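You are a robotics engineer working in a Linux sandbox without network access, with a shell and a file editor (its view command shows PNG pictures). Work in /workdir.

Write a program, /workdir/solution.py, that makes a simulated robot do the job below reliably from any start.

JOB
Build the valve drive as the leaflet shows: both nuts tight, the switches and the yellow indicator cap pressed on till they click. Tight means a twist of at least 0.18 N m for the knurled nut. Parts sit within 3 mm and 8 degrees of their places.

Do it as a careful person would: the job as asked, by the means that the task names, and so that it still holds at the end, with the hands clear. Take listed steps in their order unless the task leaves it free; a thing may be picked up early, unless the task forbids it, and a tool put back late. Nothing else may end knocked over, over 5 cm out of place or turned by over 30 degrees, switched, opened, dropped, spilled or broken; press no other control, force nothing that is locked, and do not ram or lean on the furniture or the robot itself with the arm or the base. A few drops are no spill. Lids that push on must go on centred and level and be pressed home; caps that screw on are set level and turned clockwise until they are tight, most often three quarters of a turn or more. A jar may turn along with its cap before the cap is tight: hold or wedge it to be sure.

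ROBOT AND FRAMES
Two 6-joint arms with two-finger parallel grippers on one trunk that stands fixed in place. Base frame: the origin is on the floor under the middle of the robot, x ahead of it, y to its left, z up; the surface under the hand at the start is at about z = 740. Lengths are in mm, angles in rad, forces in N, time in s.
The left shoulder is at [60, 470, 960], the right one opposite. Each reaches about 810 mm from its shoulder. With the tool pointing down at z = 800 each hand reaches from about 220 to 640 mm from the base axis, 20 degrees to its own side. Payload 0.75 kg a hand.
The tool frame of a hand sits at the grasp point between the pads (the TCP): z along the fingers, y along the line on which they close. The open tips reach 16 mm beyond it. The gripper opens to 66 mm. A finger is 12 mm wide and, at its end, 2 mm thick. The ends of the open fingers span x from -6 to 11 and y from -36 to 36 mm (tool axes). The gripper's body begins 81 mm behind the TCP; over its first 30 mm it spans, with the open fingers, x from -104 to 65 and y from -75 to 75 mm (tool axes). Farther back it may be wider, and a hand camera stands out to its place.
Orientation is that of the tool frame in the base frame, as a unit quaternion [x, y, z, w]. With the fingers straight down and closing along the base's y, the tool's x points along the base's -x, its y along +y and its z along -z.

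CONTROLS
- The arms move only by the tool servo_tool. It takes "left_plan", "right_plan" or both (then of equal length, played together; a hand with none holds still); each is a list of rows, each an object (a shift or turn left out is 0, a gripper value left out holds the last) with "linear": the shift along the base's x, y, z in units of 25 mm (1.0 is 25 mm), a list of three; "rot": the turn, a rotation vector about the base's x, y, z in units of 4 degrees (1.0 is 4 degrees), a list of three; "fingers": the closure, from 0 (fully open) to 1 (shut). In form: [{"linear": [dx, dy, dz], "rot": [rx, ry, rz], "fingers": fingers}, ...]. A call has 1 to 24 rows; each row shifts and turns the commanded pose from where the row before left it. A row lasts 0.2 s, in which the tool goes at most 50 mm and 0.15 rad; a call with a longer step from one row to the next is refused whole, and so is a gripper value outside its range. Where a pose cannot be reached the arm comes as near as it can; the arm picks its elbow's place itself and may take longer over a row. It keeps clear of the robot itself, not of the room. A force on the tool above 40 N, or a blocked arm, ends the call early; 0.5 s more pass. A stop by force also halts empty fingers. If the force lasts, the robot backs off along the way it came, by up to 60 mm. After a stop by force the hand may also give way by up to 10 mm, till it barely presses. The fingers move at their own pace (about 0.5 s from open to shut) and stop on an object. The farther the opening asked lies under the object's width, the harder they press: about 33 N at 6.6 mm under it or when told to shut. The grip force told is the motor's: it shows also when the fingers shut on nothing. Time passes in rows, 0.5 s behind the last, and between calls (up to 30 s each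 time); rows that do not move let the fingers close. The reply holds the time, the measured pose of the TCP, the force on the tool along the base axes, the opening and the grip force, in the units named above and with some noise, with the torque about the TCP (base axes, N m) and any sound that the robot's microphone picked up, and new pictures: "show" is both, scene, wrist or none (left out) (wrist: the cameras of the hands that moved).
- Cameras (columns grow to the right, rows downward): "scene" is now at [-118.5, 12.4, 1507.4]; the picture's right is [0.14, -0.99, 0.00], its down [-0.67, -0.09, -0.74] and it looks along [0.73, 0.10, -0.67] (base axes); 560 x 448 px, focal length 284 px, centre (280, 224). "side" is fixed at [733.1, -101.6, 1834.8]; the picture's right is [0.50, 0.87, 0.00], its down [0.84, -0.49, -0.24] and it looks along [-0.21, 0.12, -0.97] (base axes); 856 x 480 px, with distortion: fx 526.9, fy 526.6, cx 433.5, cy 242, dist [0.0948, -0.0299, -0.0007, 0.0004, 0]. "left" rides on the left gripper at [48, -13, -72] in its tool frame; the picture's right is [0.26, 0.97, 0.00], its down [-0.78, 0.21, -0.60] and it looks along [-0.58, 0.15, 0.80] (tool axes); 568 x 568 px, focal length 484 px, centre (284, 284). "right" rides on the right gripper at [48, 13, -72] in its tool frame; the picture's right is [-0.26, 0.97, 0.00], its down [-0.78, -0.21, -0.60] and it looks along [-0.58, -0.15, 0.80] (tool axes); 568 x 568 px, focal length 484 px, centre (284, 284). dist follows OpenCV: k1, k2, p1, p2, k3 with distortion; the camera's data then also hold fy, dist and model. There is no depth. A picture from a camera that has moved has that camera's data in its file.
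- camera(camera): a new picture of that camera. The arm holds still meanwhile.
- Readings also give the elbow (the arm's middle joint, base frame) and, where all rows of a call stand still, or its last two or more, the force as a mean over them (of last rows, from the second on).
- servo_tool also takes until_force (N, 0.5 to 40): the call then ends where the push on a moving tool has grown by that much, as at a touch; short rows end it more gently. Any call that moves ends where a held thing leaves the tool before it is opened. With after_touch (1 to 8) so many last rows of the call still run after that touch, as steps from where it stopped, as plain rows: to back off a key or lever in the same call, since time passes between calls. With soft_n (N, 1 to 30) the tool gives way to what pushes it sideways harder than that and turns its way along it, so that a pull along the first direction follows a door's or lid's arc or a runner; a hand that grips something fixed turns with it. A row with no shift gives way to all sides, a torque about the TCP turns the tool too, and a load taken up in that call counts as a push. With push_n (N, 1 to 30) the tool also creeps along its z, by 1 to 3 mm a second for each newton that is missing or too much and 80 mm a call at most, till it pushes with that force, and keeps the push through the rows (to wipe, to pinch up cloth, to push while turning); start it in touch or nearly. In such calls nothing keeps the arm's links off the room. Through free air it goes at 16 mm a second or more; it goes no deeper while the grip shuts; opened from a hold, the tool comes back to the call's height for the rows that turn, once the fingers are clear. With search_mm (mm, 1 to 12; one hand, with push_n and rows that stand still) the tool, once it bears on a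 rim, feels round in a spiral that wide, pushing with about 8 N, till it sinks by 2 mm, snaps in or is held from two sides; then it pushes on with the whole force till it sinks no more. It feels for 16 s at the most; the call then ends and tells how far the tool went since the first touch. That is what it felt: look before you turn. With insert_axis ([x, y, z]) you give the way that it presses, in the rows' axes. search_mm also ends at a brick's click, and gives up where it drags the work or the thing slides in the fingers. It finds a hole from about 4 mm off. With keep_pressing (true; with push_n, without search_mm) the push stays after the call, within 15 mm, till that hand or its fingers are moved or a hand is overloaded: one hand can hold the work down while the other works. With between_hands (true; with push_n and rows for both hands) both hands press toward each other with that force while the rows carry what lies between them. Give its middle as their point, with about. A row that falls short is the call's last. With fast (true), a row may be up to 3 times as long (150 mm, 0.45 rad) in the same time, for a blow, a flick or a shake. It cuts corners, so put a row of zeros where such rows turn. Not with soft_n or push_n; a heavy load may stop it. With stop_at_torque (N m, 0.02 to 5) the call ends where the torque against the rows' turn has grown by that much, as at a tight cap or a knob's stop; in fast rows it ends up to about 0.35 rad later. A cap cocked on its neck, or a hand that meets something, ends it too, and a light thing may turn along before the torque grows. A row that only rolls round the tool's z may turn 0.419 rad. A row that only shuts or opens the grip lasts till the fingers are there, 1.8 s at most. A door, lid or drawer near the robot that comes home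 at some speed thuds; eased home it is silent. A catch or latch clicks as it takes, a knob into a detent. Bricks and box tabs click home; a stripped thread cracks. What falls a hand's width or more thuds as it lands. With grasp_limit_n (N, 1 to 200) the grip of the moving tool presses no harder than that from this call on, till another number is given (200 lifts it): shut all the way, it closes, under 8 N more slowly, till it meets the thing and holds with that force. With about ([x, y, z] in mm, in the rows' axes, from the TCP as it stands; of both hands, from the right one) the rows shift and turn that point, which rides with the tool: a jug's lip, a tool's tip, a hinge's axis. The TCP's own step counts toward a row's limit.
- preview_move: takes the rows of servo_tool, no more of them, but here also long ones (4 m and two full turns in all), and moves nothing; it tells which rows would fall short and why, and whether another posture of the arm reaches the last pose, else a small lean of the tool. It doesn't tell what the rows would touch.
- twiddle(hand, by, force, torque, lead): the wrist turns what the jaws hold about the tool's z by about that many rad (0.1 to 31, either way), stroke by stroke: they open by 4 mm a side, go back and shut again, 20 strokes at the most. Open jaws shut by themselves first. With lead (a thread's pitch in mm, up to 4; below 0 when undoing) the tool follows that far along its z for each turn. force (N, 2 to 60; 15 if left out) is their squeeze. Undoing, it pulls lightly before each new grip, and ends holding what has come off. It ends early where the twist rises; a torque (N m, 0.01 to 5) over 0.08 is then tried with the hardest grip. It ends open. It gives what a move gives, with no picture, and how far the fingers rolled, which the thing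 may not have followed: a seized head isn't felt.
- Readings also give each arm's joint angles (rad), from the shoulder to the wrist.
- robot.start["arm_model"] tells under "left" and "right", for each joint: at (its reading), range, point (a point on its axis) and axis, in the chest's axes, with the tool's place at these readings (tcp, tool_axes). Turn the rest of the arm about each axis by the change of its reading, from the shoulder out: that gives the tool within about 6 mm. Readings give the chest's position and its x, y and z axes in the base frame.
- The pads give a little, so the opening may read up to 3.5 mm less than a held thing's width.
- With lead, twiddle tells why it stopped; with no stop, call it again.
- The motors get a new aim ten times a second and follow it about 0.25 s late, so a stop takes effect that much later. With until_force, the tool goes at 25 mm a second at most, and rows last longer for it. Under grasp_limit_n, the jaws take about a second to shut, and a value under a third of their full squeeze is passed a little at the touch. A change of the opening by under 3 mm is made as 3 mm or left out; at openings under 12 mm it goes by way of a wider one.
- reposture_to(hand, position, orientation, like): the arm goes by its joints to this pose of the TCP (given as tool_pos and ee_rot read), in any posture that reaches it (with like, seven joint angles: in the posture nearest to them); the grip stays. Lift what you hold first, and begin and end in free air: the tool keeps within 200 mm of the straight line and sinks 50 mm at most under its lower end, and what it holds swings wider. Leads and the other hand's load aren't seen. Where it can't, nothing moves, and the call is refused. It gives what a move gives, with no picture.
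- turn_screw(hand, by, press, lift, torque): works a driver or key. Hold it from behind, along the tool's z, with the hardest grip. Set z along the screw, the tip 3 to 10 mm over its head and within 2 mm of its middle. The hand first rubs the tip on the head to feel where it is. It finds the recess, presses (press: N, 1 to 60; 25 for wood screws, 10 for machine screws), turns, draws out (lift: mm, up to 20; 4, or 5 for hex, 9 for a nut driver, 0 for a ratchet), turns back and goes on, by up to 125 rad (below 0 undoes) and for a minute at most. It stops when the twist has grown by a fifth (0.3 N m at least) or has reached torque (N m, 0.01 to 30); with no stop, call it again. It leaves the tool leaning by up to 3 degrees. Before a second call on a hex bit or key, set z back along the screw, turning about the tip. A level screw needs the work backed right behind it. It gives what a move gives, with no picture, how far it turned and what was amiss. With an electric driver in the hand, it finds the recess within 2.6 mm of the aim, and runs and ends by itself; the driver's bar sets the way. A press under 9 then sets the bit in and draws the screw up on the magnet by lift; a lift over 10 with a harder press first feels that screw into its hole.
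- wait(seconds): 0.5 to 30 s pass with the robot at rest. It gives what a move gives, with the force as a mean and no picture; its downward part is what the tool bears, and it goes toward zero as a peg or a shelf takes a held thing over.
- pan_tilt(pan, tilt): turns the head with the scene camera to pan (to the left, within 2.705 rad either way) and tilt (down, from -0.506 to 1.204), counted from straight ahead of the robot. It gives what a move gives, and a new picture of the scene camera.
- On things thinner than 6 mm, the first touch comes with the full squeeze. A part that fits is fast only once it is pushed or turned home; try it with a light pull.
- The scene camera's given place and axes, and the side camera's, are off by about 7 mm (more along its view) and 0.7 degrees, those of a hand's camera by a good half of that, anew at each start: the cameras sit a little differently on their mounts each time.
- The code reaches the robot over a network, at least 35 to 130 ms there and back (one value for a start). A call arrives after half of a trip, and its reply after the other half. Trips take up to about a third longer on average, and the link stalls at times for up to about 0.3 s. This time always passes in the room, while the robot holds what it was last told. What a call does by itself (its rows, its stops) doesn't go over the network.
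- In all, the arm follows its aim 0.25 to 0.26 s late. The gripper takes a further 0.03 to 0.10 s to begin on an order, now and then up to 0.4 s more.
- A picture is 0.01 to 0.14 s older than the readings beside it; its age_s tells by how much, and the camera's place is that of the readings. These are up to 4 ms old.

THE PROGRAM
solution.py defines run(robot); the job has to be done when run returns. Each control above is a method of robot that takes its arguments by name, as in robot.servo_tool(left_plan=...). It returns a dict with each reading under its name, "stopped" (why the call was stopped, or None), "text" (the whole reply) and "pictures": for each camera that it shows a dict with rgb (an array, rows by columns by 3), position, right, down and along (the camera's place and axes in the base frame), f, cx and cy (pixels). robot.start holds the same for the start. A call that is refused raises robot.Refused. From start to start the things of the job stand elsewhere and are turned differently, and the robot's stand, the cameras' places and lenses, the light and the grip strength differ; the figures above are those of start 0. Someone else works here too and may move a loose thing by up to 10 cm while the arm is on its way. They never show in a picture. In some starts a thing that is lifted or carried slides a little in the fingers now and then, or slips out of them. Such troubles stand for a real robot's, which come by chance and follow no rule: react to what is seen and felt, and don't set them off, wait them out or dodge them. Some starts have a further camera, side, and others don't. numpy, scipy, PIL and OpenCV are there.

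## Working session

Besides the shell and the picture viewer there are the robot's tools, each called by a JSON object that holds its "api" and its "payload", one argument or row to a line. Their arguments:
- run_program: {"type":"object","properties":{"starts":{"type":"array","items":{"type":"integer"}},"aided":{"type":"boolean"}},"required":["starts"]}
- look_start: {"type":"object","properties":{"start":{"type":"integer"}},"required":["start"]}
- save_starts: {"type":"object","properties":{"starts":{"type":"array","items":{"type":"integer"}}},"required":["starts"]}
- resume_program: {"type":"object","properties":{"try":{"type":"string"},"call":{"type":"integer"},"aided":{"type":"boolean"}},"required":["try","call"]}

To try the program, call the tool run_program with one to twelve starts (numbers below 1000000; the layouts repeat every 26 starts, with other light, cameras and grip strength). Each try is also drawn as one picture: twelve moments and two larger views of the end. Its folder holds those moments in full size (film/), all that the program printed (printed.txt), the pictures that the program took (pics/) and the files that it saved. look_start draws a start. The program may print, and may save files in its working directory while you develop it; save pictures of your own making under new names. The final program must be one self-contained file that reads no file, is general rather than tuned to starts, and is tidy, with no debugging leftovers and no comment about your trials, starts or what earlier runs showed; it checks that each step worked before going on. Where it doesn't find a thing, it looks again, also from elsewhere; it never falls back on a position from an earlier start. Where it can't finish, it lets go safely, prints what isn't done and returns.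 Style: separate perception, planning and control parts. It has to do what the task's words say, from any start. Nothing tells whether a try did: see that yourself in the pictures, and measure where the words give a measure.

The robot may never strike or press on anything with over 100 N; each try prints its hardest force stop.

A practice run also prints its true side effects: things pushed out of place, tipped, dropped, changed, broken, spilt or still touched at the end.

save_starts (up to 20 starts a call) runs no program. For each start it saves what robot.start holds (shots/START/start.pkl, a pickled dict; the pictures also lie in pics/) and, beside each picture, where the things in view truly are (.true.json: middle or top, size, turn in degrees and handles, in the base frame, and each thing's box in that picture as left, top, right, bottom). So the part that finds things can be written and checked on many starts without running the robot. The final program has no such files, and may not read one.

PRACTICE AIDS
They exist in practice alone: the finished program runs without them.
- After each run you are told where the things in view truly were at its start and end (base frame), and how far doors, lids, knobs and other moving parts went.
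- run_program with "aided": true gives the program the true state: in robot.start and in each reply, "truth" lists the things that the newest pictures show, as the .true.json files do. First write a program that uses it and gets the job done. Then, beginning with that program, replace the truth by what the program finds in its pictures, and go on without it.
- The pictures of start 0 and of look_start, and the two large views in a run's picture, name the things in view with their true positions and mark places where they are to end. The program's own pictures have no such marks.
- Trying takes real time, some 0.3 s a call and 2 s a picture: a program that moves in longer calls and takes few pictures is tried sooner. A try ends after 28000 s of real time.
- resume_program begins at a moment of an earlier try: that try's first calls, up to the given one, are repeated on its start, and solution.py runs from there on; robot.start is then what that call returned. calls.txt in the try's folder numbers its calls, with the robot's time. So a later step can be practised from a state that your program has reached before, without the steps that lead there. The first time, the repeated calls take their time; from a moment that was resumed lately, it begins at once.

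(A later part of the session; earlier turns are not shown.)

```bash
cd /workdir; ls runs/003_start0 runs/003_start0/pics; head -c 1500 runs/003_start0/printed.txt; cat runs/003_start0/calls.txt | cut -c1-200 | head -8
```

```text
runs/003_start0:
calls.txt
film
film.png
pics
printed.txt
solution.py

runs/003_start0/pics:
000_left.json
000_left.png
000_right.json
000_right.png
000_scene.json
000_scene.png
000_side.json
000_side.png
003_right.json
003_right.png
006_right.json
006_right.png
008_right.json
008_right.png
010_right.json
010_right.png
012_right.json
012_right.png
014_right.json
014_right.png
017_right.json
017_right.png
019_right.json
019_right.png
021_right.json
021_right.png
024_right.json
024_right.png
026_right.json
026_right.png
028_left.json
028_left.png
031_left.json
031_left.png
032_scene.json
032_scene.png
/workdir/runs/003_start0 ['.link', 'solution.py', 'printed.txt', 'pics'] 3.13.15 (main, Aug  5 2026, 12:25:43) [GCC 15.3.0] True
left cmd [330, 300, 1030] err [ 1.4 -1.7  0.3] [-0.1  0.3  0.3] None [6.9, -3.7, 2.6] [0.56, -0.117, 0.0, 1.805, 0.005, 1.459, 0.565]
time_s: 1.8
left_tool_pos: [331.4, 298.3, 1030.3]
left_ee_rot: [-0.003, 1.0, -0.001, -0.003]
left_force: [6.9, -3.7, 2.6]
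left_wrist_torque: [0.1, 0.15, 0.01]
left_gripper_width: 65.9
left_gripper_force: 0.0
left_joint angles: [0.56, -0.117, 0.0, 1.805, 0.005, 1.459, 0.565]
left_elbow: [80.1, 456.9, 1265.0]
right_tool_pos: [367.1, -198.1, 1035.8]
right_ee_rot: [-0.003, 1.0, -0.004, -0.006]
right_force: [-0.9, -0.3, 0.4]
right_wrist_torque: [0.06, 0.02, 0.0]
right_gripper_width: 65.9
right_gripper_force: 0.1
right_joint angles: [0.724, 0.183, 0.0, 1.415, 0.002, 1.557, 0.717]
right_elbow: [145.2, -395.1, 1244.2]
left joints allow a turn about the tool's z of: [3.491, -2.443]
chest position: [-0.1, -0.1, 959.9]
chest axes: [[1.0, 0.0, 0.0], [0.0, 1.0, 0.0], [0.0, 0.0, 1.0]]
head pan, tilt: [0.14, 0.738]
right cmd [630, -110, 960] err [-1.3 -0.2 -6.3] [-0.3  0.9  0.2] None [-9.4, -7.0, -1.0] [0.613, 1.033, 0.0, 0.318, -0.171, 1.312, 0.349]
right cmd [630, 0, 960] err [  -1.  -107.    -4.9] [0.1 0.6 0.2] None [-3.0, -1.7, 1.0] [0.618, 1.077, 0.0, 0.229, -0.171, 1.353, 0.349]
right cmd [630, 110, 960] err [  -1.9 -215.3   -6. ] [0.1 0.6 0.3] None [-2.5, -2.7, 2.2] [0.62, 1.084, 0.0, 0.216, -0.173, 1.356, 0.351]
right cmd [61 1.8 s servo_tool
2 4.3 s servo_tool
3 4.4 s camera
4 5.2 s servo_tool
5 5.3 s camera
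6 6.0 s servo_tool
7 6.0 s camera
8 7.2 s servo_tool
```

```bash
cd /workdir; cat > tools/mont.py <<'E'
import sys,cv2,numpy as np
# usage: mont.py out cols scale file[:rot][:x0,y0,x1,y1] ...
out,cols,sc=sys.argv[1],int(sys.argv[2]),float(sys.argv[3])
ims=[]
for a in sys.argv[4:]:
    p=a.split(':'); im=cv2.imread(p[0]); rot=False
    for o in p[1:]:
        if o=='r': rot=True
        elif o=='g': im=(255*(im/255.)**0.6).astype(np.uint8)
        elif o: x0,y0,x1,y1=map(int,o.split(',')); im=im[y0:y1,x0:x1]
    if rot: im=im[::-1,::-1]
    ims.append(cv2.resize(im,None,fx=sc,fy=sc,interpolation=cv2.INTER_CUBIC if sc>=1 else cv2.INTER_AREA))
h=max(i.shape[0] for i in ims); w=max(i.shape[1] for i in ims)
rows=(len(ims)+cols-1)//cols
M=np.zeros((rows*h,cols*w,3),np.uint8)
for k,i in enumerate(ims): M[k//cols*h:k//cols*h+i.shape[0],k%cols*w:k%cols*w+i.shape[1]]=i
cv2.imwrite(out,M)
E
P=runs/003_start0/pics; python3 tools/mont.py /tmp/m.png 2 1.2 $P/003_right.png:r $P/010_right.png:r
```

```text
(no output)
```

View /tmp/m.png

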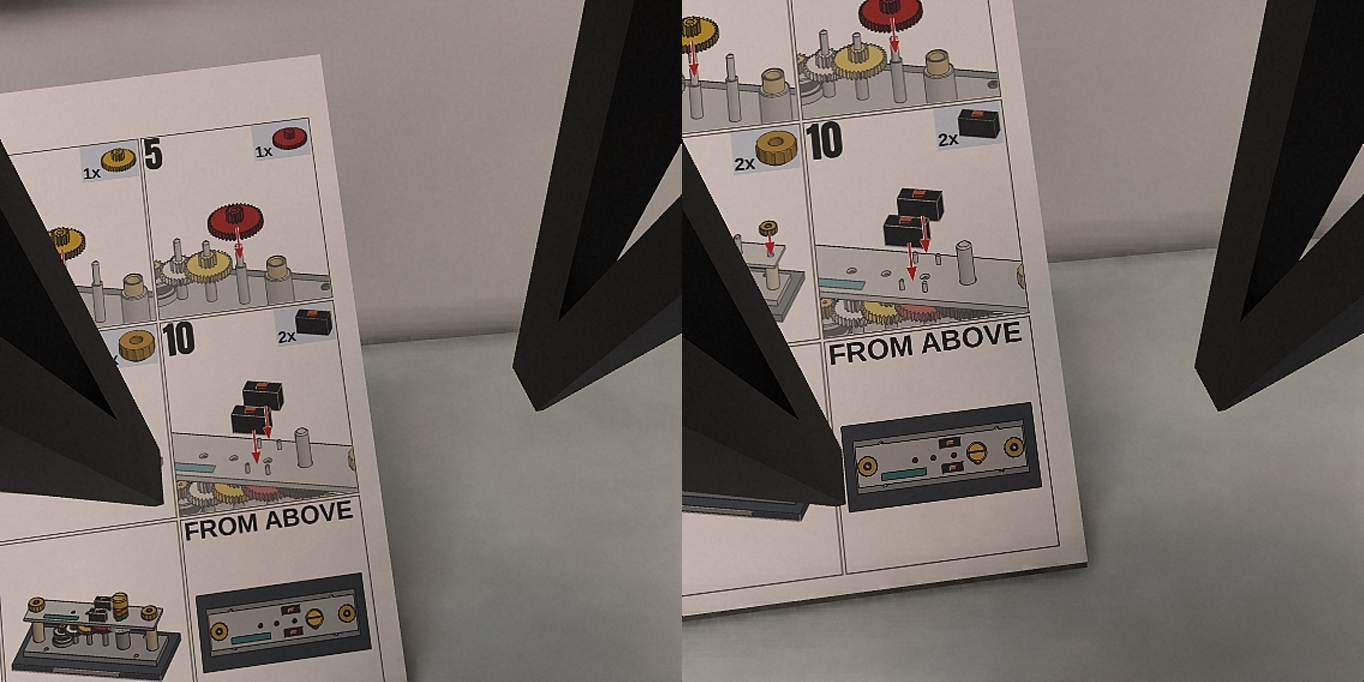

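```bash
cd /workdir; mkdir -p dev; cat > dev/kin.py <<'E'
import numpy as np
from scipy.spatial.transform import Rotation as Rot
SH={'left':np.array([60.,470,960]),'right':np.array([60.,-470,960])}
def Rz(a): c,s=np.cos(a),np.sin(a); return np.array([[c,-s,0],[s,c,0],[0,0,1.]])
def Ry(a): c,s=np.cos(a),np.sin(a); return np.array([[c,0,s],[0,1,0],[-s,0,c]])
def Rx(a): c,s=np.cos(a),np.sin(a); return np.array([[1,0,0],[0,c,-s],[0,s,c]])
def fk(h,q):
    q=[q[0],q[1],q[3],q[4],q[5],q[6]] if len(q)==7 else q
    s=-1 if h=='left' else 1
    R=Rz(s*q[0])@Ry(q[1]); p=SH[h]+R@[60,0,300]
    R=R@Ry(q[2]); p=p+R@[0,0,300]
    R=R@Rz(s*q[3])@Ry(q[4])@Rz(s*q[5])
    return p+R@[0,0,200],R
def wrist_dist(h,p,R): return np.linalg.norm(np.asarray(p)-R[:,2]*200-SH[h])
def tool(az,lean,roll=0):
    "tool leaning by lean toward azimuth az"
    return Rz(az)@Ry(np.pi-lean)@Rz(roll)
def azim(h,p): return np.arctan2(p[1]-SH[h][1],p[0]-SH[h][0])
if __name__=='__main__':
    import pickle
    for s in range(0,26,5):
        st=pickle.load(open(f'shots/{s}/start.pkl','rb'))
        for h in SH:
            m=st['arm_model'][h]; p,R=fk(h,m['at'])
            print(s,h,np.round(p-st[h+'_tool_pos'],1),np.round(Rot.from_matrix(R@Rot.from_quat(st[h+'_ee_rot']).as_matrix().T).as_rotvec(),3),st[h+'_tool_pos'],st['chest position'],m['point'][1],st['head pan, tilt'],st['pictures']['scene']['position'],[st['pictures'][k]['f'] for k in st['pictures']])
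E
python3 dev/kin.py
cat > solution.py <<'E'
import numpy as np, os, sys
sys.path.insert(0,'/workdir/dev')
from kin import *
def pose(r,h): return np.array(r[h+'_tool_pos']), Rot.from_quat(r[h+'_ee_rot'])
class A:
    def __init__(s,robot):
        s.robot=robot; s.r=robot.start
        s.cmd={h:pose(s.r,h) for h in ('left','right')}
    def go(s,h,p,R,fingers=None,show='wrist'):
        print('wrist dist',wrist_dist(h,p,R))
        R=Rot.from_matrix(R)
        p0,R0=s.cmd[h]; d=np.array(p,float)-p0; rv=(R*R0.inv()).as_rotvec()
        n=int(max(1,np.ceil(np.linalg.norm(d)/30),np.ceil(np.linalg.norm(rv)/0.12)))
        row={'linear':list(d/n/25),'rot':list(np.degrees(rv)/n/4)}
        if fingers is not None: row['fingers']=fingers
        while n>0:
            k=min(n,24); n-=k
            s.r=s.robot.servo_tool(**{h+'_plan':[row]*k},show='none')
        s.cmd[h]=(np.array(p,float),R)
        q,Q=pose(s.r,h)
        print(h,'cmd',p,'err',np.round(q-p,1),np.round(np.degrees((Q*R.inv()).as_rotvec()),1),s.r['stopped'],s.r[h+'_force'],s.r[h+'_joint angles'])
        if show=='wrist': s.robot.camera(camera=h)
def run(robot):
    a=A(robot); d=np.radians
    for y,z in ((190,950),(130,950),(70,950),(70,885),(130,885),(190,885)):
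        a.go('left',[640,y,z],tool(d(-15),d(35)))
    for p,l in (([540,20,900],35),([480,10,900],25),([430,10,900],15),([400,60,860],15),([500,70,850],25)):
        a.go('left',p,tool(d(-45),d(l)))
    a.go('left',[470,256,800],tool(d(-20),0))
    a.go('left',[550,257,830],tool(d(-20),0))
    a.go('left',[580,208,800],tool(d(-20),d(15)))
    a.go('left',[580,318,790],tool(d(-20),d(0)))
    a.go('left',[554,451,790],tool(d(0),d(0)))
    a.go('left',[554,451,860],tool(d(0),d(0)),show=None)
    a.go('left',[470,458,840],tool(d(0),d(0)))
    a.go('right',[600,-250,860],tool(d(20),d(10)))
    a.go('right',[580,-350,840],tool(d(20),d(0)))
    a.go('right',[625,-137,790],tool(d(30),d(25)))
    a.go('right',[460,-160,790],tool(d(30),d(0)))
    a.go('right',[452,-242,790],tool(d(30),d(0)))
    a.go('right',[435,-338,790],tool(d(30),d(0)))
    a.go('right',[508,-382,790],tool(d(10),d(0)))
E
```

```text
0 left [ 0.2 -0.5 -0.5] [ 0.001  0.    -0.   ] [322.3, 144.5, 1029.7] [-0.1, -0.1, 959.9] [60.0, 470.0, 0.0] [0.14, 0.738] [-118.5   12.4 1507.4] [283.9, 484.4, 484.4, 526.9]
0 right [ 0.2  0.3 -0.5] [-0.001  0.001  0.001] [367.2, -198.0, 1035.8] [-0.1, -0.1, 959.9] [60.0, -470.0, 0.0] [0.14, 0.738] [-118.5   12.4 1507.4] [283.9, 484.4, 484.4, 526.9]
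5 left [ 0.3 -0.3 -0.2] [-0.     0.001 -0.001] [311.3, 167.6, 1058.1] [0.1, -0.0, 959.9] [60.0, 470.0, 0.0] [0.014, 0.937] [-1.2870e+02  1.0000e+00  1.4906e+03] [227.5, 484.4, 484.4, 447.0]
5 right [ 0.2  0.3 -0.3] [-0.001  0.001  0.   ] [278.6, -73.7, 1046.1] [0.1, -0.0, 959.9] [60.0, -470.0, 0.0] [0.014, 0.937] [-1.2870e+02  1.0000e+00  1.4906e+03] [227.5, 484.4, 484.4, 447.0]
10 left [ 0.  -0.2 -0.3] [0.    0.002 0.   ] [326.9, 132.7, 997.5] [-0.1, 0.0, 960.0] [60.0, 470.0, 0.0] [-0.012, 1.049] [-1.3640e+02 -9.0000e-01  1.4824e+03] [232.0, 484.4, 484.4, 476.7]
10 right [ 0.3  0.4 -0.4] [0.001 0.002 0.001] [325.8, -134.1, 999.1] [-0.1, 0.0, 960.0] [60.0, -470.0, 0.0] [-0.012, 1.049] [-1.3640e+02 -9.0000e-01  1.4824e+03] [232.0, 484.4, 484.4, 476.7]
15 left [ 0.3 -0.4 -0.2] [-0.001  0.002 -0.001] [340.9, 89.8, 1024.4] [0.0, -0.1, 960.0] [60.0, 470.0, 0.0] [-0.173, 0.703] [-117.4  -15.7 1510.6] [222.8, 484.4, 484.4, 419.5]
15 right [-0.   0.1 -0.3] [-0.     0.002 -0.001] [367.5, -198.1, 1018.3] [0.0, -0.1, 960.0] [60.0, -470.0, 0.0] [-0.173, 0.703] [-117.4  -15.7 1510.6] [222.8, 484.4, 484.4, 419.5]
20 left [ 0.1 -0.5 -0.3] [ 0.001  0.001 -0.001] [270.8, 101.3, 1058.1] [0.1, 0.2, 960.0] [60.0, 470.0, 0.0] [-0.031, 1.023] [-134.6   -2.3 1484.2] [270.2, 484.4, 484.4, 495.4]
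20 right [ 0.3 -0.  -0.2] [-0.001  0.    -0.001] [352.9, -222.8, 1052.7] [0.1, 0.2, 960.0] [60.0, -470.0, 0.0] [-0.031, 1.023] [-134.6   -2.3 1484.2] [270.2, 484.4, 484.4, 495.4]
25 left [ 0.4 -0.2 -0.2] [-0.001  0.002 -0.   ] [375.4, 182.0, 1013.4] [0.0, 0.0, 960.1] [60.0, 470.0, 0.0] [0.161, 0.695] [-115.5   14.8 1510.3] [270.8, 484.4, 484.4, 633.8]
25 right [ 0.2  0.4 -0.3] [0. 0. 0.] [278.4, -74.5, 1063.2] [0.0, 0.0, 960.1] [60.0, -470.0, 0.0] [0.161, 0.695] [-115.5   14.8 1510.3] [270.8, 484.4, 484.4, 633.8]
```

{"api": "run_program", "payload": {
  "starts": [0],
  "aided": true
}}

```text
start 0: the program ran to its end; ended at 37 s after 49 calls; force stops 0; side effects: none; picture: runs/004_start0/film.png
truly, at the start (base frame, mm): valve drive casting middle [476.0, 11.0, 788.0], turned 9.0 degrees; drive motor middle [600.0, 208.0, 759.0], turned 11.0 degrees; small gear middle [473.0, 256.0, 752.0], turned 36.0 degrees; medium gear middle [580.0, 318.0, 752.0], turned 35.0 degrees; large gear middle [554.0, 451.0, 747.0], turned -70.0 degrees; output wheel middle [483.0, 458.0, 774.0], turned -8.0 degrees; top plate middle [609.0, -309.0, 760.0], turned -77.0 degrees; spacer sleeve middle [426.0, 444.0, 766.0], turned 19.0 degrees; switch cam middle [479.0, -161.0, 749.0], turned 102.0 degrees; spacer sleeve middle [545.0, 257.0, 771.0], turned 38.0 degrees; switch cam middle [452.0, -242.0, 749.0], turned -102.0 degrees; knurled nut middle [426.0, -144.0, 753.0], turned -74.0 degrees; limit switch middle [631.0, -137.0, 746.0], turned -88.0 degrees; knurled nut middle [396.0, -279.0, 747.0], turned -93.0 degrees; limit switch middle [508.0, -382.0, 746.0], turned 175.0 degrees; indicator cap middle [435.0, -338.0, 752.0], turned -94.0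 degrees
truly, at the end (base frame, mm): valve drive casting middle [476.0, 11.0, 788.0], turned 9.0 degrees; drive motor middle [600.0, 208.0, 759.0], turned 11.0 degrees; small gear middle [473.0, 256.0, 752.0], turned 36.0 degrees; medium gear middle [580.0, 318.0, 752.0], turned 35.0 degrees; large gear middle [554.0, 451.0, 747.0], turned -70.0 degrees; output wheel middle [483.0, 458.0, 774.0], turned -8.0 degrees; top plate middle [601.0, -308.0, 760.0], turned -75.0 degrees; spacer sleeve middle [426.0, 444.0, 766.0], turned 19.0 degrees; switch cam middle [462.0, -167.0, 749.0], turned 105.0 degrees; spacer sleeve middle [531.0, 289.0, 754.0], turned 23.0 degrees; switch cam middle [439.0, -250.0, 749.0], turned -99.0 degrees; knurled nut middle [409.0, -153.0, 753.0], turned -71.0 degrees; limit switch middle [631.0, -137.0, 746.0], turned -88.0 degrees; knurled nut middle [386.0, -283.0, 747.0], turned -110.0 degrees; limit switch middle [508.0, -384.0, 746.0], turned 178.0 degrees; indicator cap middle [427.0, -346.0, 752.0], turned -91.0 degrees
6, 0.0, 1.522, -0.007, 0.841, 0.075]
wrist dist 515.1829589156333
left cmd [500, 70, 850] err [-5.3 21.5 -2.1] [-0.1  1.3 -0.3] None [-8.3, 5.3, 1.7] [0.698, 0.642, 0.0, 1.395, 0.08, 0.689, -0.138]
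wrist dist 464.2154672132328
left cmd [470, 256, 800] err [-5.4 17.9 -7. ] [-0.7  0.9 -0. ] None [8.8, -4.9, -5.6] [0.443, 0.585, 0.0, 1.649, 0.024, 0.918, 0.077]
wrist dist 538.8589796969147
left cmd [550, 257, 830] err [-6.7 18.8 -0.2] [-1.1  0.4  0.2] None [-9.9, 3.5, 1.1] [0.374, 0.726, 0.0, 1.239, 0.023, 1.176, 0.019]
wrist dist 531.9398085530757
left cmd [580, 208, 800] err [-3.5 17.4  3.8] [-0.9  0.1 -0.7] None [1.0, -0.1, 2.7] [0.445, 0.773, 0.0, 1.271, -0.009, 0.834, 0.093]
wrist dist 542.5900846864049
left cmd [580, 318, 790] err [-4.8 19.  -0.1] [-1.   0.3  0.4] None [-11.0, 2.7, 1.6] [0.246, 0.829, 0.0, 1.187, 0.019, 1.127, -0.106]
wrist dist 495.2746712683781
left cmd [554, 451, 790] err [-7.8 18.1 -8.6] [-1.   1.5 -0.3] None [12.3, 0.5, -5.1] [-0.005, 0.716, 0.0, 1.443, 0.019, 1.011, -0.021]
wrist dist 504.37783456452564
left cmd [554, 451, 860] err [ -7.8  17.6 -14. ] [-1.1  1.9 -0.2] None [1.7, 0.0, -4.8] [-0.005, 0.609, 0.0, 1.395, 0.019, 1.171, -0.019]
wrist dist 417.90429526387976
left cmd [470, 458, 840] err [-2.6 15.8 -3.4] [-1.   1.1 -0.2] None [8.6, 0.3, -2.8] [-0.017, 0.393, 0.0, 1.813, 0.021, 0.956, -0.035]
wrist dist 556.8978988122673
right cmd [600, -250, 860] err [-4.9 -1.4 -2.8] [0.3 0.7 0.1] None [-12.5, -5.4, 0.0] [0.387, 0.789, 0.0, 1.035, 0.003, 1.155, 0.035]
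wrist dist 539.6295025292817
right cmd [580, -350, 840] err [ -2.7  -1.5 -12.9] [ 0.4  1.5 -0.2] None [14.5, 3.7, -3.9] [0.22, 0.784, 0.0, 1.141, 0.014, 1.239, -0.131]
wrist dist 571.4220088300822
right cmd [625, -137, 790] err [-7.5 -2.  -4.7] [0.1 1.2 0.4] None [-12.2, -7.1, 3.2] [0.532, 1.005, 0.0, 0.915, 0.014, 0.803, -0.003]
wrist dist 506.951674225463
right cmd [460, -160, 790] err [ -2.5  -2.4 -11.5] [-0.3  0.9  0.3] None [9.4, 6.6, -5.7] [0.656, 0.763, 0.0, 1.36, 0.005, 1.035, 0.127]
wrist dist 454.4755218930938
right cmd [452, -242, 790] err [-3.5 -2.6 -8.4] [-0.2  1.2 -0.2] None [9.4, 5.0, -4.0] [0.524, 0.613, 0.0, 1.642, 0.009, 0.908, -0.003]
wrist dist 398.6840854611581
right cmd [435, -338, 790] err [-3.4 -1.9 -4. ] [ 0.1  1.2 -0.2] None [8.5, 3.8, -4.0] [0.332, 0.468, 0.0, 1.902, 0.012, 0.792, -0.199]
wrist dist 457.54562614016976
right cmd [508, -382, 790] err [-6.3 -0.7  1.3] [0.6 0.  0.1] None [-9.4, -1.8, 1.4] [0.19, 0.585, 0.0, 1.658, 0.012, 0.899, 0.007]
```

```bash
cd /workdir; P=runs/004_start0/pics; ls $P/*.png | xargs -n1 basename | tr '\n' ' '; L=($(ls $P/*left.png)); python3 tools/mont.py /tmp/m.png 3 1.0 ${L[1]}:r:g ${L[2]}:r:g ${L[3]}:r:g ${L[6]}:r:g ${L[5]}:r:g ${L[4]}:r:g
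```

```text
000_left.png 000_right.png 000_scene.png 000_side.png 002_left.png 004_left.png 006_left.png 009_left.png 011_left.png 013_left.png 016_left.png 018_left.png 020_left.png 022_left.png 024_left.png 027_left.png 029_left.png 031_left.png 033_left.png 036_left.png 039_left.png 042_right.png 044_right.png 046_right.png 049_right.png 051_right.png 053_right.png 055_right.png 
```

View /tmp/m.png

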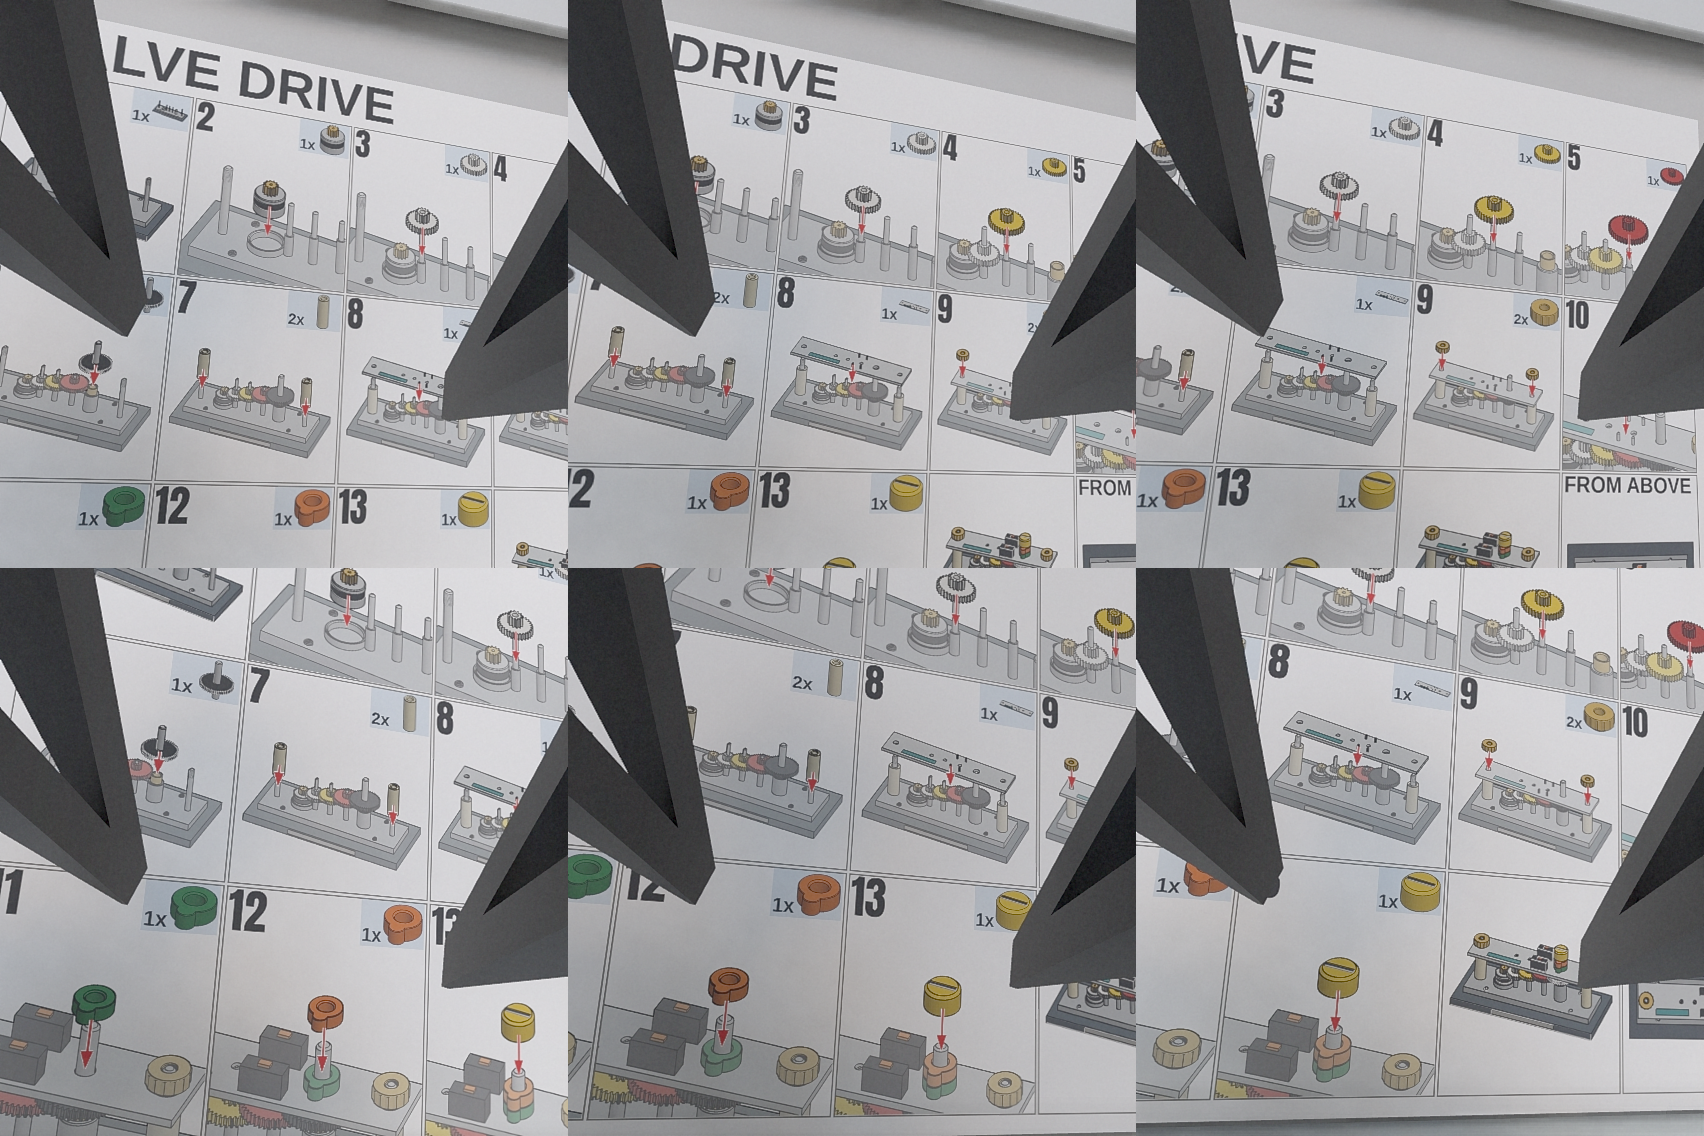

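```bash
cd /workdir; P=runs/004_start0/pics; python3 tools/mont.py /tmp/m.png 3 1.0 $P/016_left.png:g $P/018_left.png:g $P/022_left.png:g $P/027_left.png:g $P/031_left.png:g $P/039_left.png:g; python3 tools/mont.py /tmp/m2.png 3 1.0 $P/042_right.png:g $P/044_right.png:g $P/046_right.png:g $P/049_right.png:g $P/051_right.png:g $P/055_right.png:g
```

```text
(no output)
```

View /tmp/m.png

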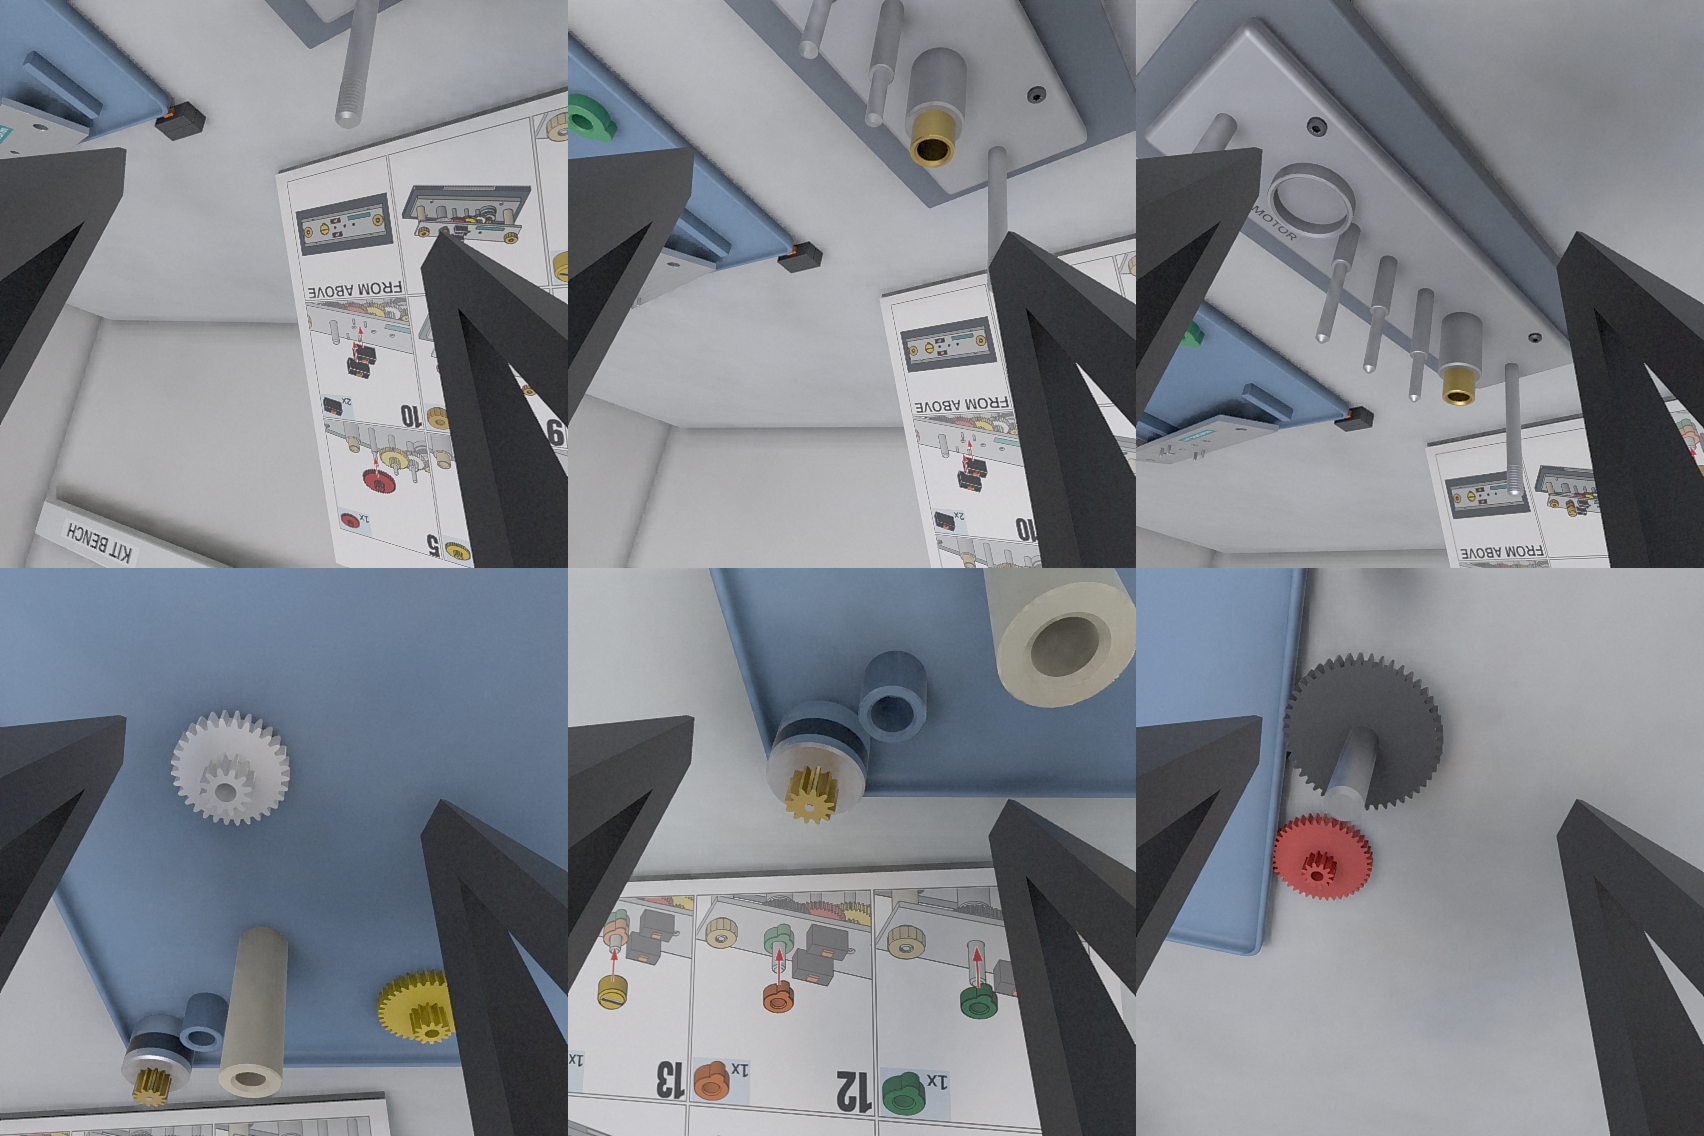

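View /tmp/m2.png

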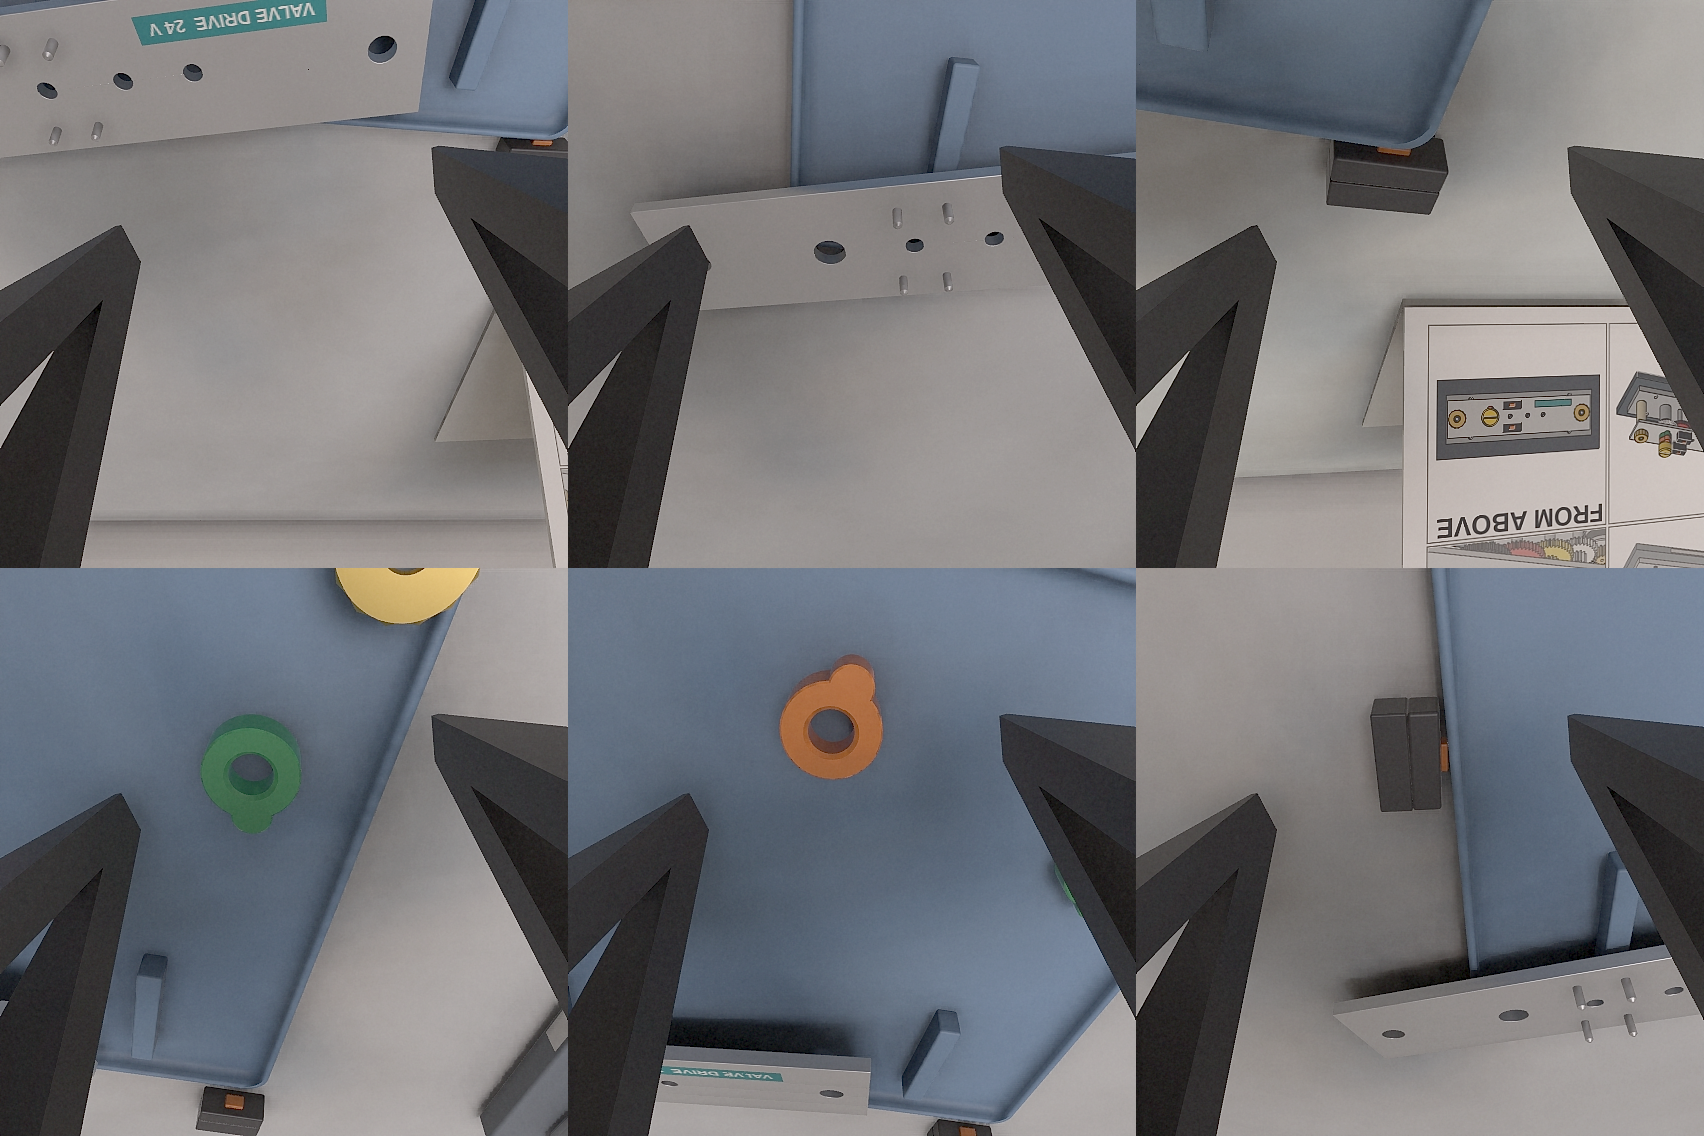

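```bash
cd /workdir; P=runs/004_start0/pics; python3 tools/mont.py /tmp/m.png 2 3.2 $P/046_right.png:r:g:290,340,530,500 runs/003_start0/pics/010_right.png:r:g:260,300,500,460 $P/011_left.png:r:g:280,0,520,160 $P/013_left.png:r:g:328,0,568,160
```

```text
(no output)
```

View /tmp/m.png

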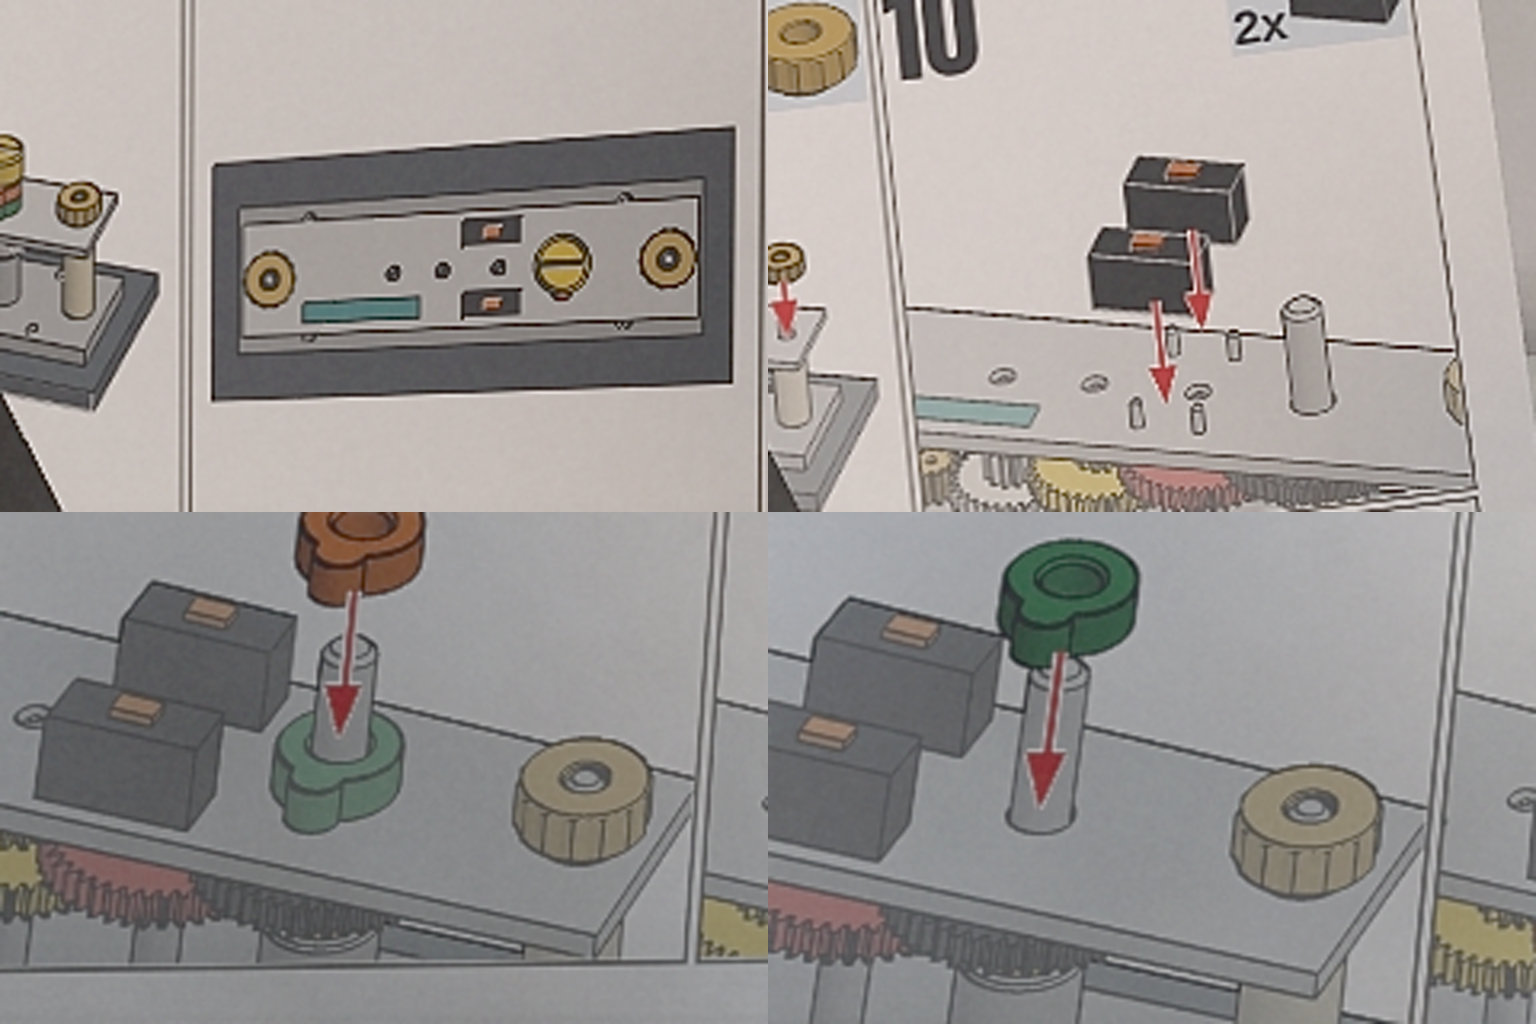

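```bash
cd /workdir; cat >> dev/kin.py <<'E'
L1=np.hypot(60,300); A1=np.arctan2(60,300)
def ik(h,p,R):
    s=-1 if h=='left' else 1
    w=np.asarray(p)-200*R[:,2]-SH[h]
    az=np.arctan2(w[1],w[0]); r=np.hypot(w[0],w[1]); D=np.hypot(r,w[2])
    c=np.clip((D*D-L1*L1-300**2)/(2*L1*300),-1,1); e=np.arccos(c)
    q2=np.arctan2(r,w[2])-np.arctan2(300*np.sin(e),L1+300*np.cos(e))-A1
    q3=e+A1
    M=(Rz(az)@Ry(q2+q3)).T@R
    q5=np.arccos(np.clip(M[2,2],-1,1)); q4=np.arctan2(M[1,2],M[0,2]); q6=np.arctan2(M[2,1],-M[2,0])
    return np.array([s*az,q2,q3,s*q4,q5,s*q6])
def jac(h,q):
    p,R=fk(h,q); J=np.zeros((6,6))
    for i in range(6):
        d=np.array(q,float); d[i]+=1e-6; p2,R2=fk(h,d)
        J[:3,i]=(p2-p)/1e-6; J[3:,i]=Rot.from_matrix(R2@R.T).as_rotvec()/1e-6
    return J
E
python3 - <<'E'
import re
s=open('/workdir/dev/kin.py').read()
i=s.index("if __name__"); j=s.index("L1=np")
open('/workdir/dev/kin.py','w').write(s[:i]+s[j:])
E
cat > solution.py <<'E'
import numpy as np, os, sys, pickle
sys.path.insert(0,'/workdir/dev')
from kin import *
def pose(r,h): return np.array(r[h+'_tool_pos']), Rot.from_quat(r[h+'_ee_rot']).as_matrix()
class A:
    def __init__(s,robot):
        s.robot=robot; s.r=robot.start; s.log=[]
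        s.cmd={h:pose(s.r,h) for h in ('left','right')}
    def go(s,h,p,R,fingers=None,step=30,tag='',**kw):
        p0,R0=s.cmd[h]; d=np.array(p,float)-p0; rv=Rot.from_matrix(R@R0.T).as_rotvec()
        n=int(max(1,np.ceil(np.linalg.norm(d)/step),np.ceil(np.linalg.norm(rv)/0.12)))
        row={'linear':list(d/n/25),'rot':list(np.degrees(rv)/n/4)}
        if fingers is not None: row['fingers']=fingers
        while n>0:
            k=min(n,24); n-=k
            s.r=s.robot.servo_tool(**{h+'_plan':[row]*k},show='none',**kw)
        s.cmd[h]=(np.array(p,float),R); s.rec(h,tag)
    def rec(s,h,tag):
        s.log.append(dict(h=h,tag=tag,cmd=s.cmd[h],r={k:v for k,v in s.r.items() if k!='pictures'}))
def run(robot):
    a=A(robot); d=np.radians; rng=np.random.default_rng(1)
    for h,p0,l in (('right',[400,-130,880],0),('left',[500,60,900],30)):
        R0=tool(azim(h,p0),d(l)); q0=ik(h,p0,R0)
        a.go(h,p0,R0,tag='arrive')
        for j in range(6):
            for x in list(np.arange(1,9)*0.005)+list(0.04-np.arange(1,13)*0.005)+[0]:
                if j<3 and h=='left' or h=='right' and j>=0:
                    q=q0.copy(); q[j]+=x; a.go(h,*fk(h,q),tag='j%d'%j)
        for k in range(3):
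            a.r=robot.wait(seconds=2); a.rec(h,'wait')
        a.go(h,[330,330 if h=='left' else -330,1000],tool(0,0))
    pickle.dump(a.log,open('log.pkl','wb'))
    t=[t for t in robot.start['truth'] if 'casting' in t['name']][0]
    y=d(t['yaw']); c=np.array(t['centre']); u=np.array([np.cos(y),np.sin(y),0])
    h='right'; p=c-100*u; R=tool(azim(h,p),0)
    p[2]=900; a.go(h,p,R); robot.camera(camera=h)
    p[2]=825; a.go(h,p,R,step=10); robot.camera(camera=h)
    a.go(h,p,R,fingers=1); print(a.r['text'])
    for k in range(12):
        p=p+[0,-7,0]; a.go(h,p,R); print(pose(a.r,h)[0]-p,a.r[h+'_force'],a.r['stopped'])
        if a.r['stopped']: break
    robot.camera(camera=h)
    a.go(h,p,R,fingers=0); a.go(h,p+[0,0,80],R)
E
```

```text
(no output)
```

{"api": "run_program", "payload": {
  "starts": [0],
  "aided": true
}}

```text
start 0: the program ran to its end; ended at 178 s after 210 calls; force stops 0; side effects: none; picture: runs/005_start0/film.png
truly, at the start (base frame, mm): valve drive casting middle [476.0, 11.0, 788.0], turned 9.0 degrees; drive motor middle [600.0, 208.0, 759.0], turned 11.0 degrees; small gear middle [473.0, 256.0, 752.0], turned 36.0 degrees; medium gear middle [580.0, 318.0, 752.0], turned 35.0 degrees; large gear middle [554.0, 451.0, 747.0], turned -70.0 degrees; output wheel middle [483.0, 458.0, 774.0], turned -8.0 degrees; top plate middle [609.0, -309.0, 760.0], turned -77.0 degrees; spacer sleeve middle [426.0, 444.0, 766.0], turned 19.0 degrees; switch cam middle [479.0, -161.0, 749.0], turned 102.0 degrees; spacer sleeve middle [545.0, 257.0, 771.0], turned 38.0 degrees; switch cam middle [452.0, -242.0, 749.0], turned -102.0 degrees; knurled nut middle [426.0, -144.0, 753.0], turned -74.0 degrees; limit switch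 middle [631.0, -137.0, 746.0], turned -88.0 degrees; knurled nut middle [396.0, -279.0, 747.0], turned -93.0 degrees; limit switch middle [508.0, -382.0, 746.0], turned 175.0 degrees; indicator cap middle [435.0, -338.0, 752.0], turned -94.0 degrees
truly, at the end (base frame, mm): valve drive casting middle [476.0, 11.0, 788.0], turned 9.0 degrees; drive motor middle [600.0, 208.0, 759.0], turned 11.0 degrees; small gear middle [473.0, 256.0, 752.0], turned 36.0 degrees; medium gear middle [580.0, 318.0, 752.0], turned 35.0 degrees; large gear middle [554.0, 451.0, 747.0], turned -70.0 degrees; output wheel middle [483.0, 458.0, 774.0], turned -8.0 degrees; top plate middle [609.0, -309.0, 760.0], turned -77.0 degrees; spacer sleeve middle [426.0, 444.0, 766.0], turned 19.0 degrees; switch cam middle [479.0, -161.0, 749.0], turned 102.0 degrees; spacer sleeve middle [545.0, 257.0, 771.0], turned 38.0 degrees; switch cam middle [452.0, -242.0, 749.0], turned -102.0 degrees; knurled nut middle [426.0, -144.0, 753.0], turned -74.0 degrees; limit switch middle [631.0, -137.0, 746.0], turned -88.0 degrees; knurled nut middle [396.0, -279.0, 747.0], turned -93.0 degrees; limit switch middle [508.0, -382.0, 746.0], turned 175.0 degrees; indicator cap middle [435.0, -338.0, 752.0], turned -94.0 degrees
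time_s: 172.6
left_tool_pos: [329.2, 328.2, 999.8]
left_ee_rot: [0.001, 1.0, -0.003, -0.001]
left_force: [5.3, -3.3, 0.3]
left_mean force: [5.32, -2.76, 0.02]
left_wrist_torque: [-0.01, -0.19, -0.01]
left_gripper_width: 65.9
left_gripper_force: 0.1
left_joint angles: [0.482, -0.159, 0.0, 1.95, 0.005, 1.349, 0.476]
left_elbow: [70.1, 464.8, 1265.8]
right_tool_pos: [379.1, -7.5, 827.7]
right_ee_rot: [-0.464, 0.886, 0.006, -0.001]
right_force: [6.5, 7.9, 9.0]
right_mean force: [3.89, 4.78, 6.27]
right_wrist_torque: [-0.17, 0.24, 0.04]
right_gripper_width: 6.7
right_gripper_force: 32.7
right_joint angles: [0.963, 0.89, 0.0, 0.934, 0.012, 1.314, -0.005]
right_elbow: [215.0, -247.8, 1102.9]
right joints allow a turn about the tool's z of: [2.967, -2.967]
chest position: [-0.2, -0.2, 959.9]
chest axes: [[1.0, 0.0, 0.0001], [0.0, 1.0, 0.0001], [-0.0001, -0.0001, 1.0]]
head pan, tilt: [0.14, 0.738]
[0.96883406 2.7434465  2.1       ] [10.5, 16.7, 5.2] None
[0.76883406 9.2434465  2.3       ] [16.6, 25.3, 0.9] None
[-2.93116594 -3.8565535  -9.6       ] [-0.5, -1.5, -1.1] stopped in row 1 (right hand): the held thing left the tool; the commanded pose is now the measured one
```

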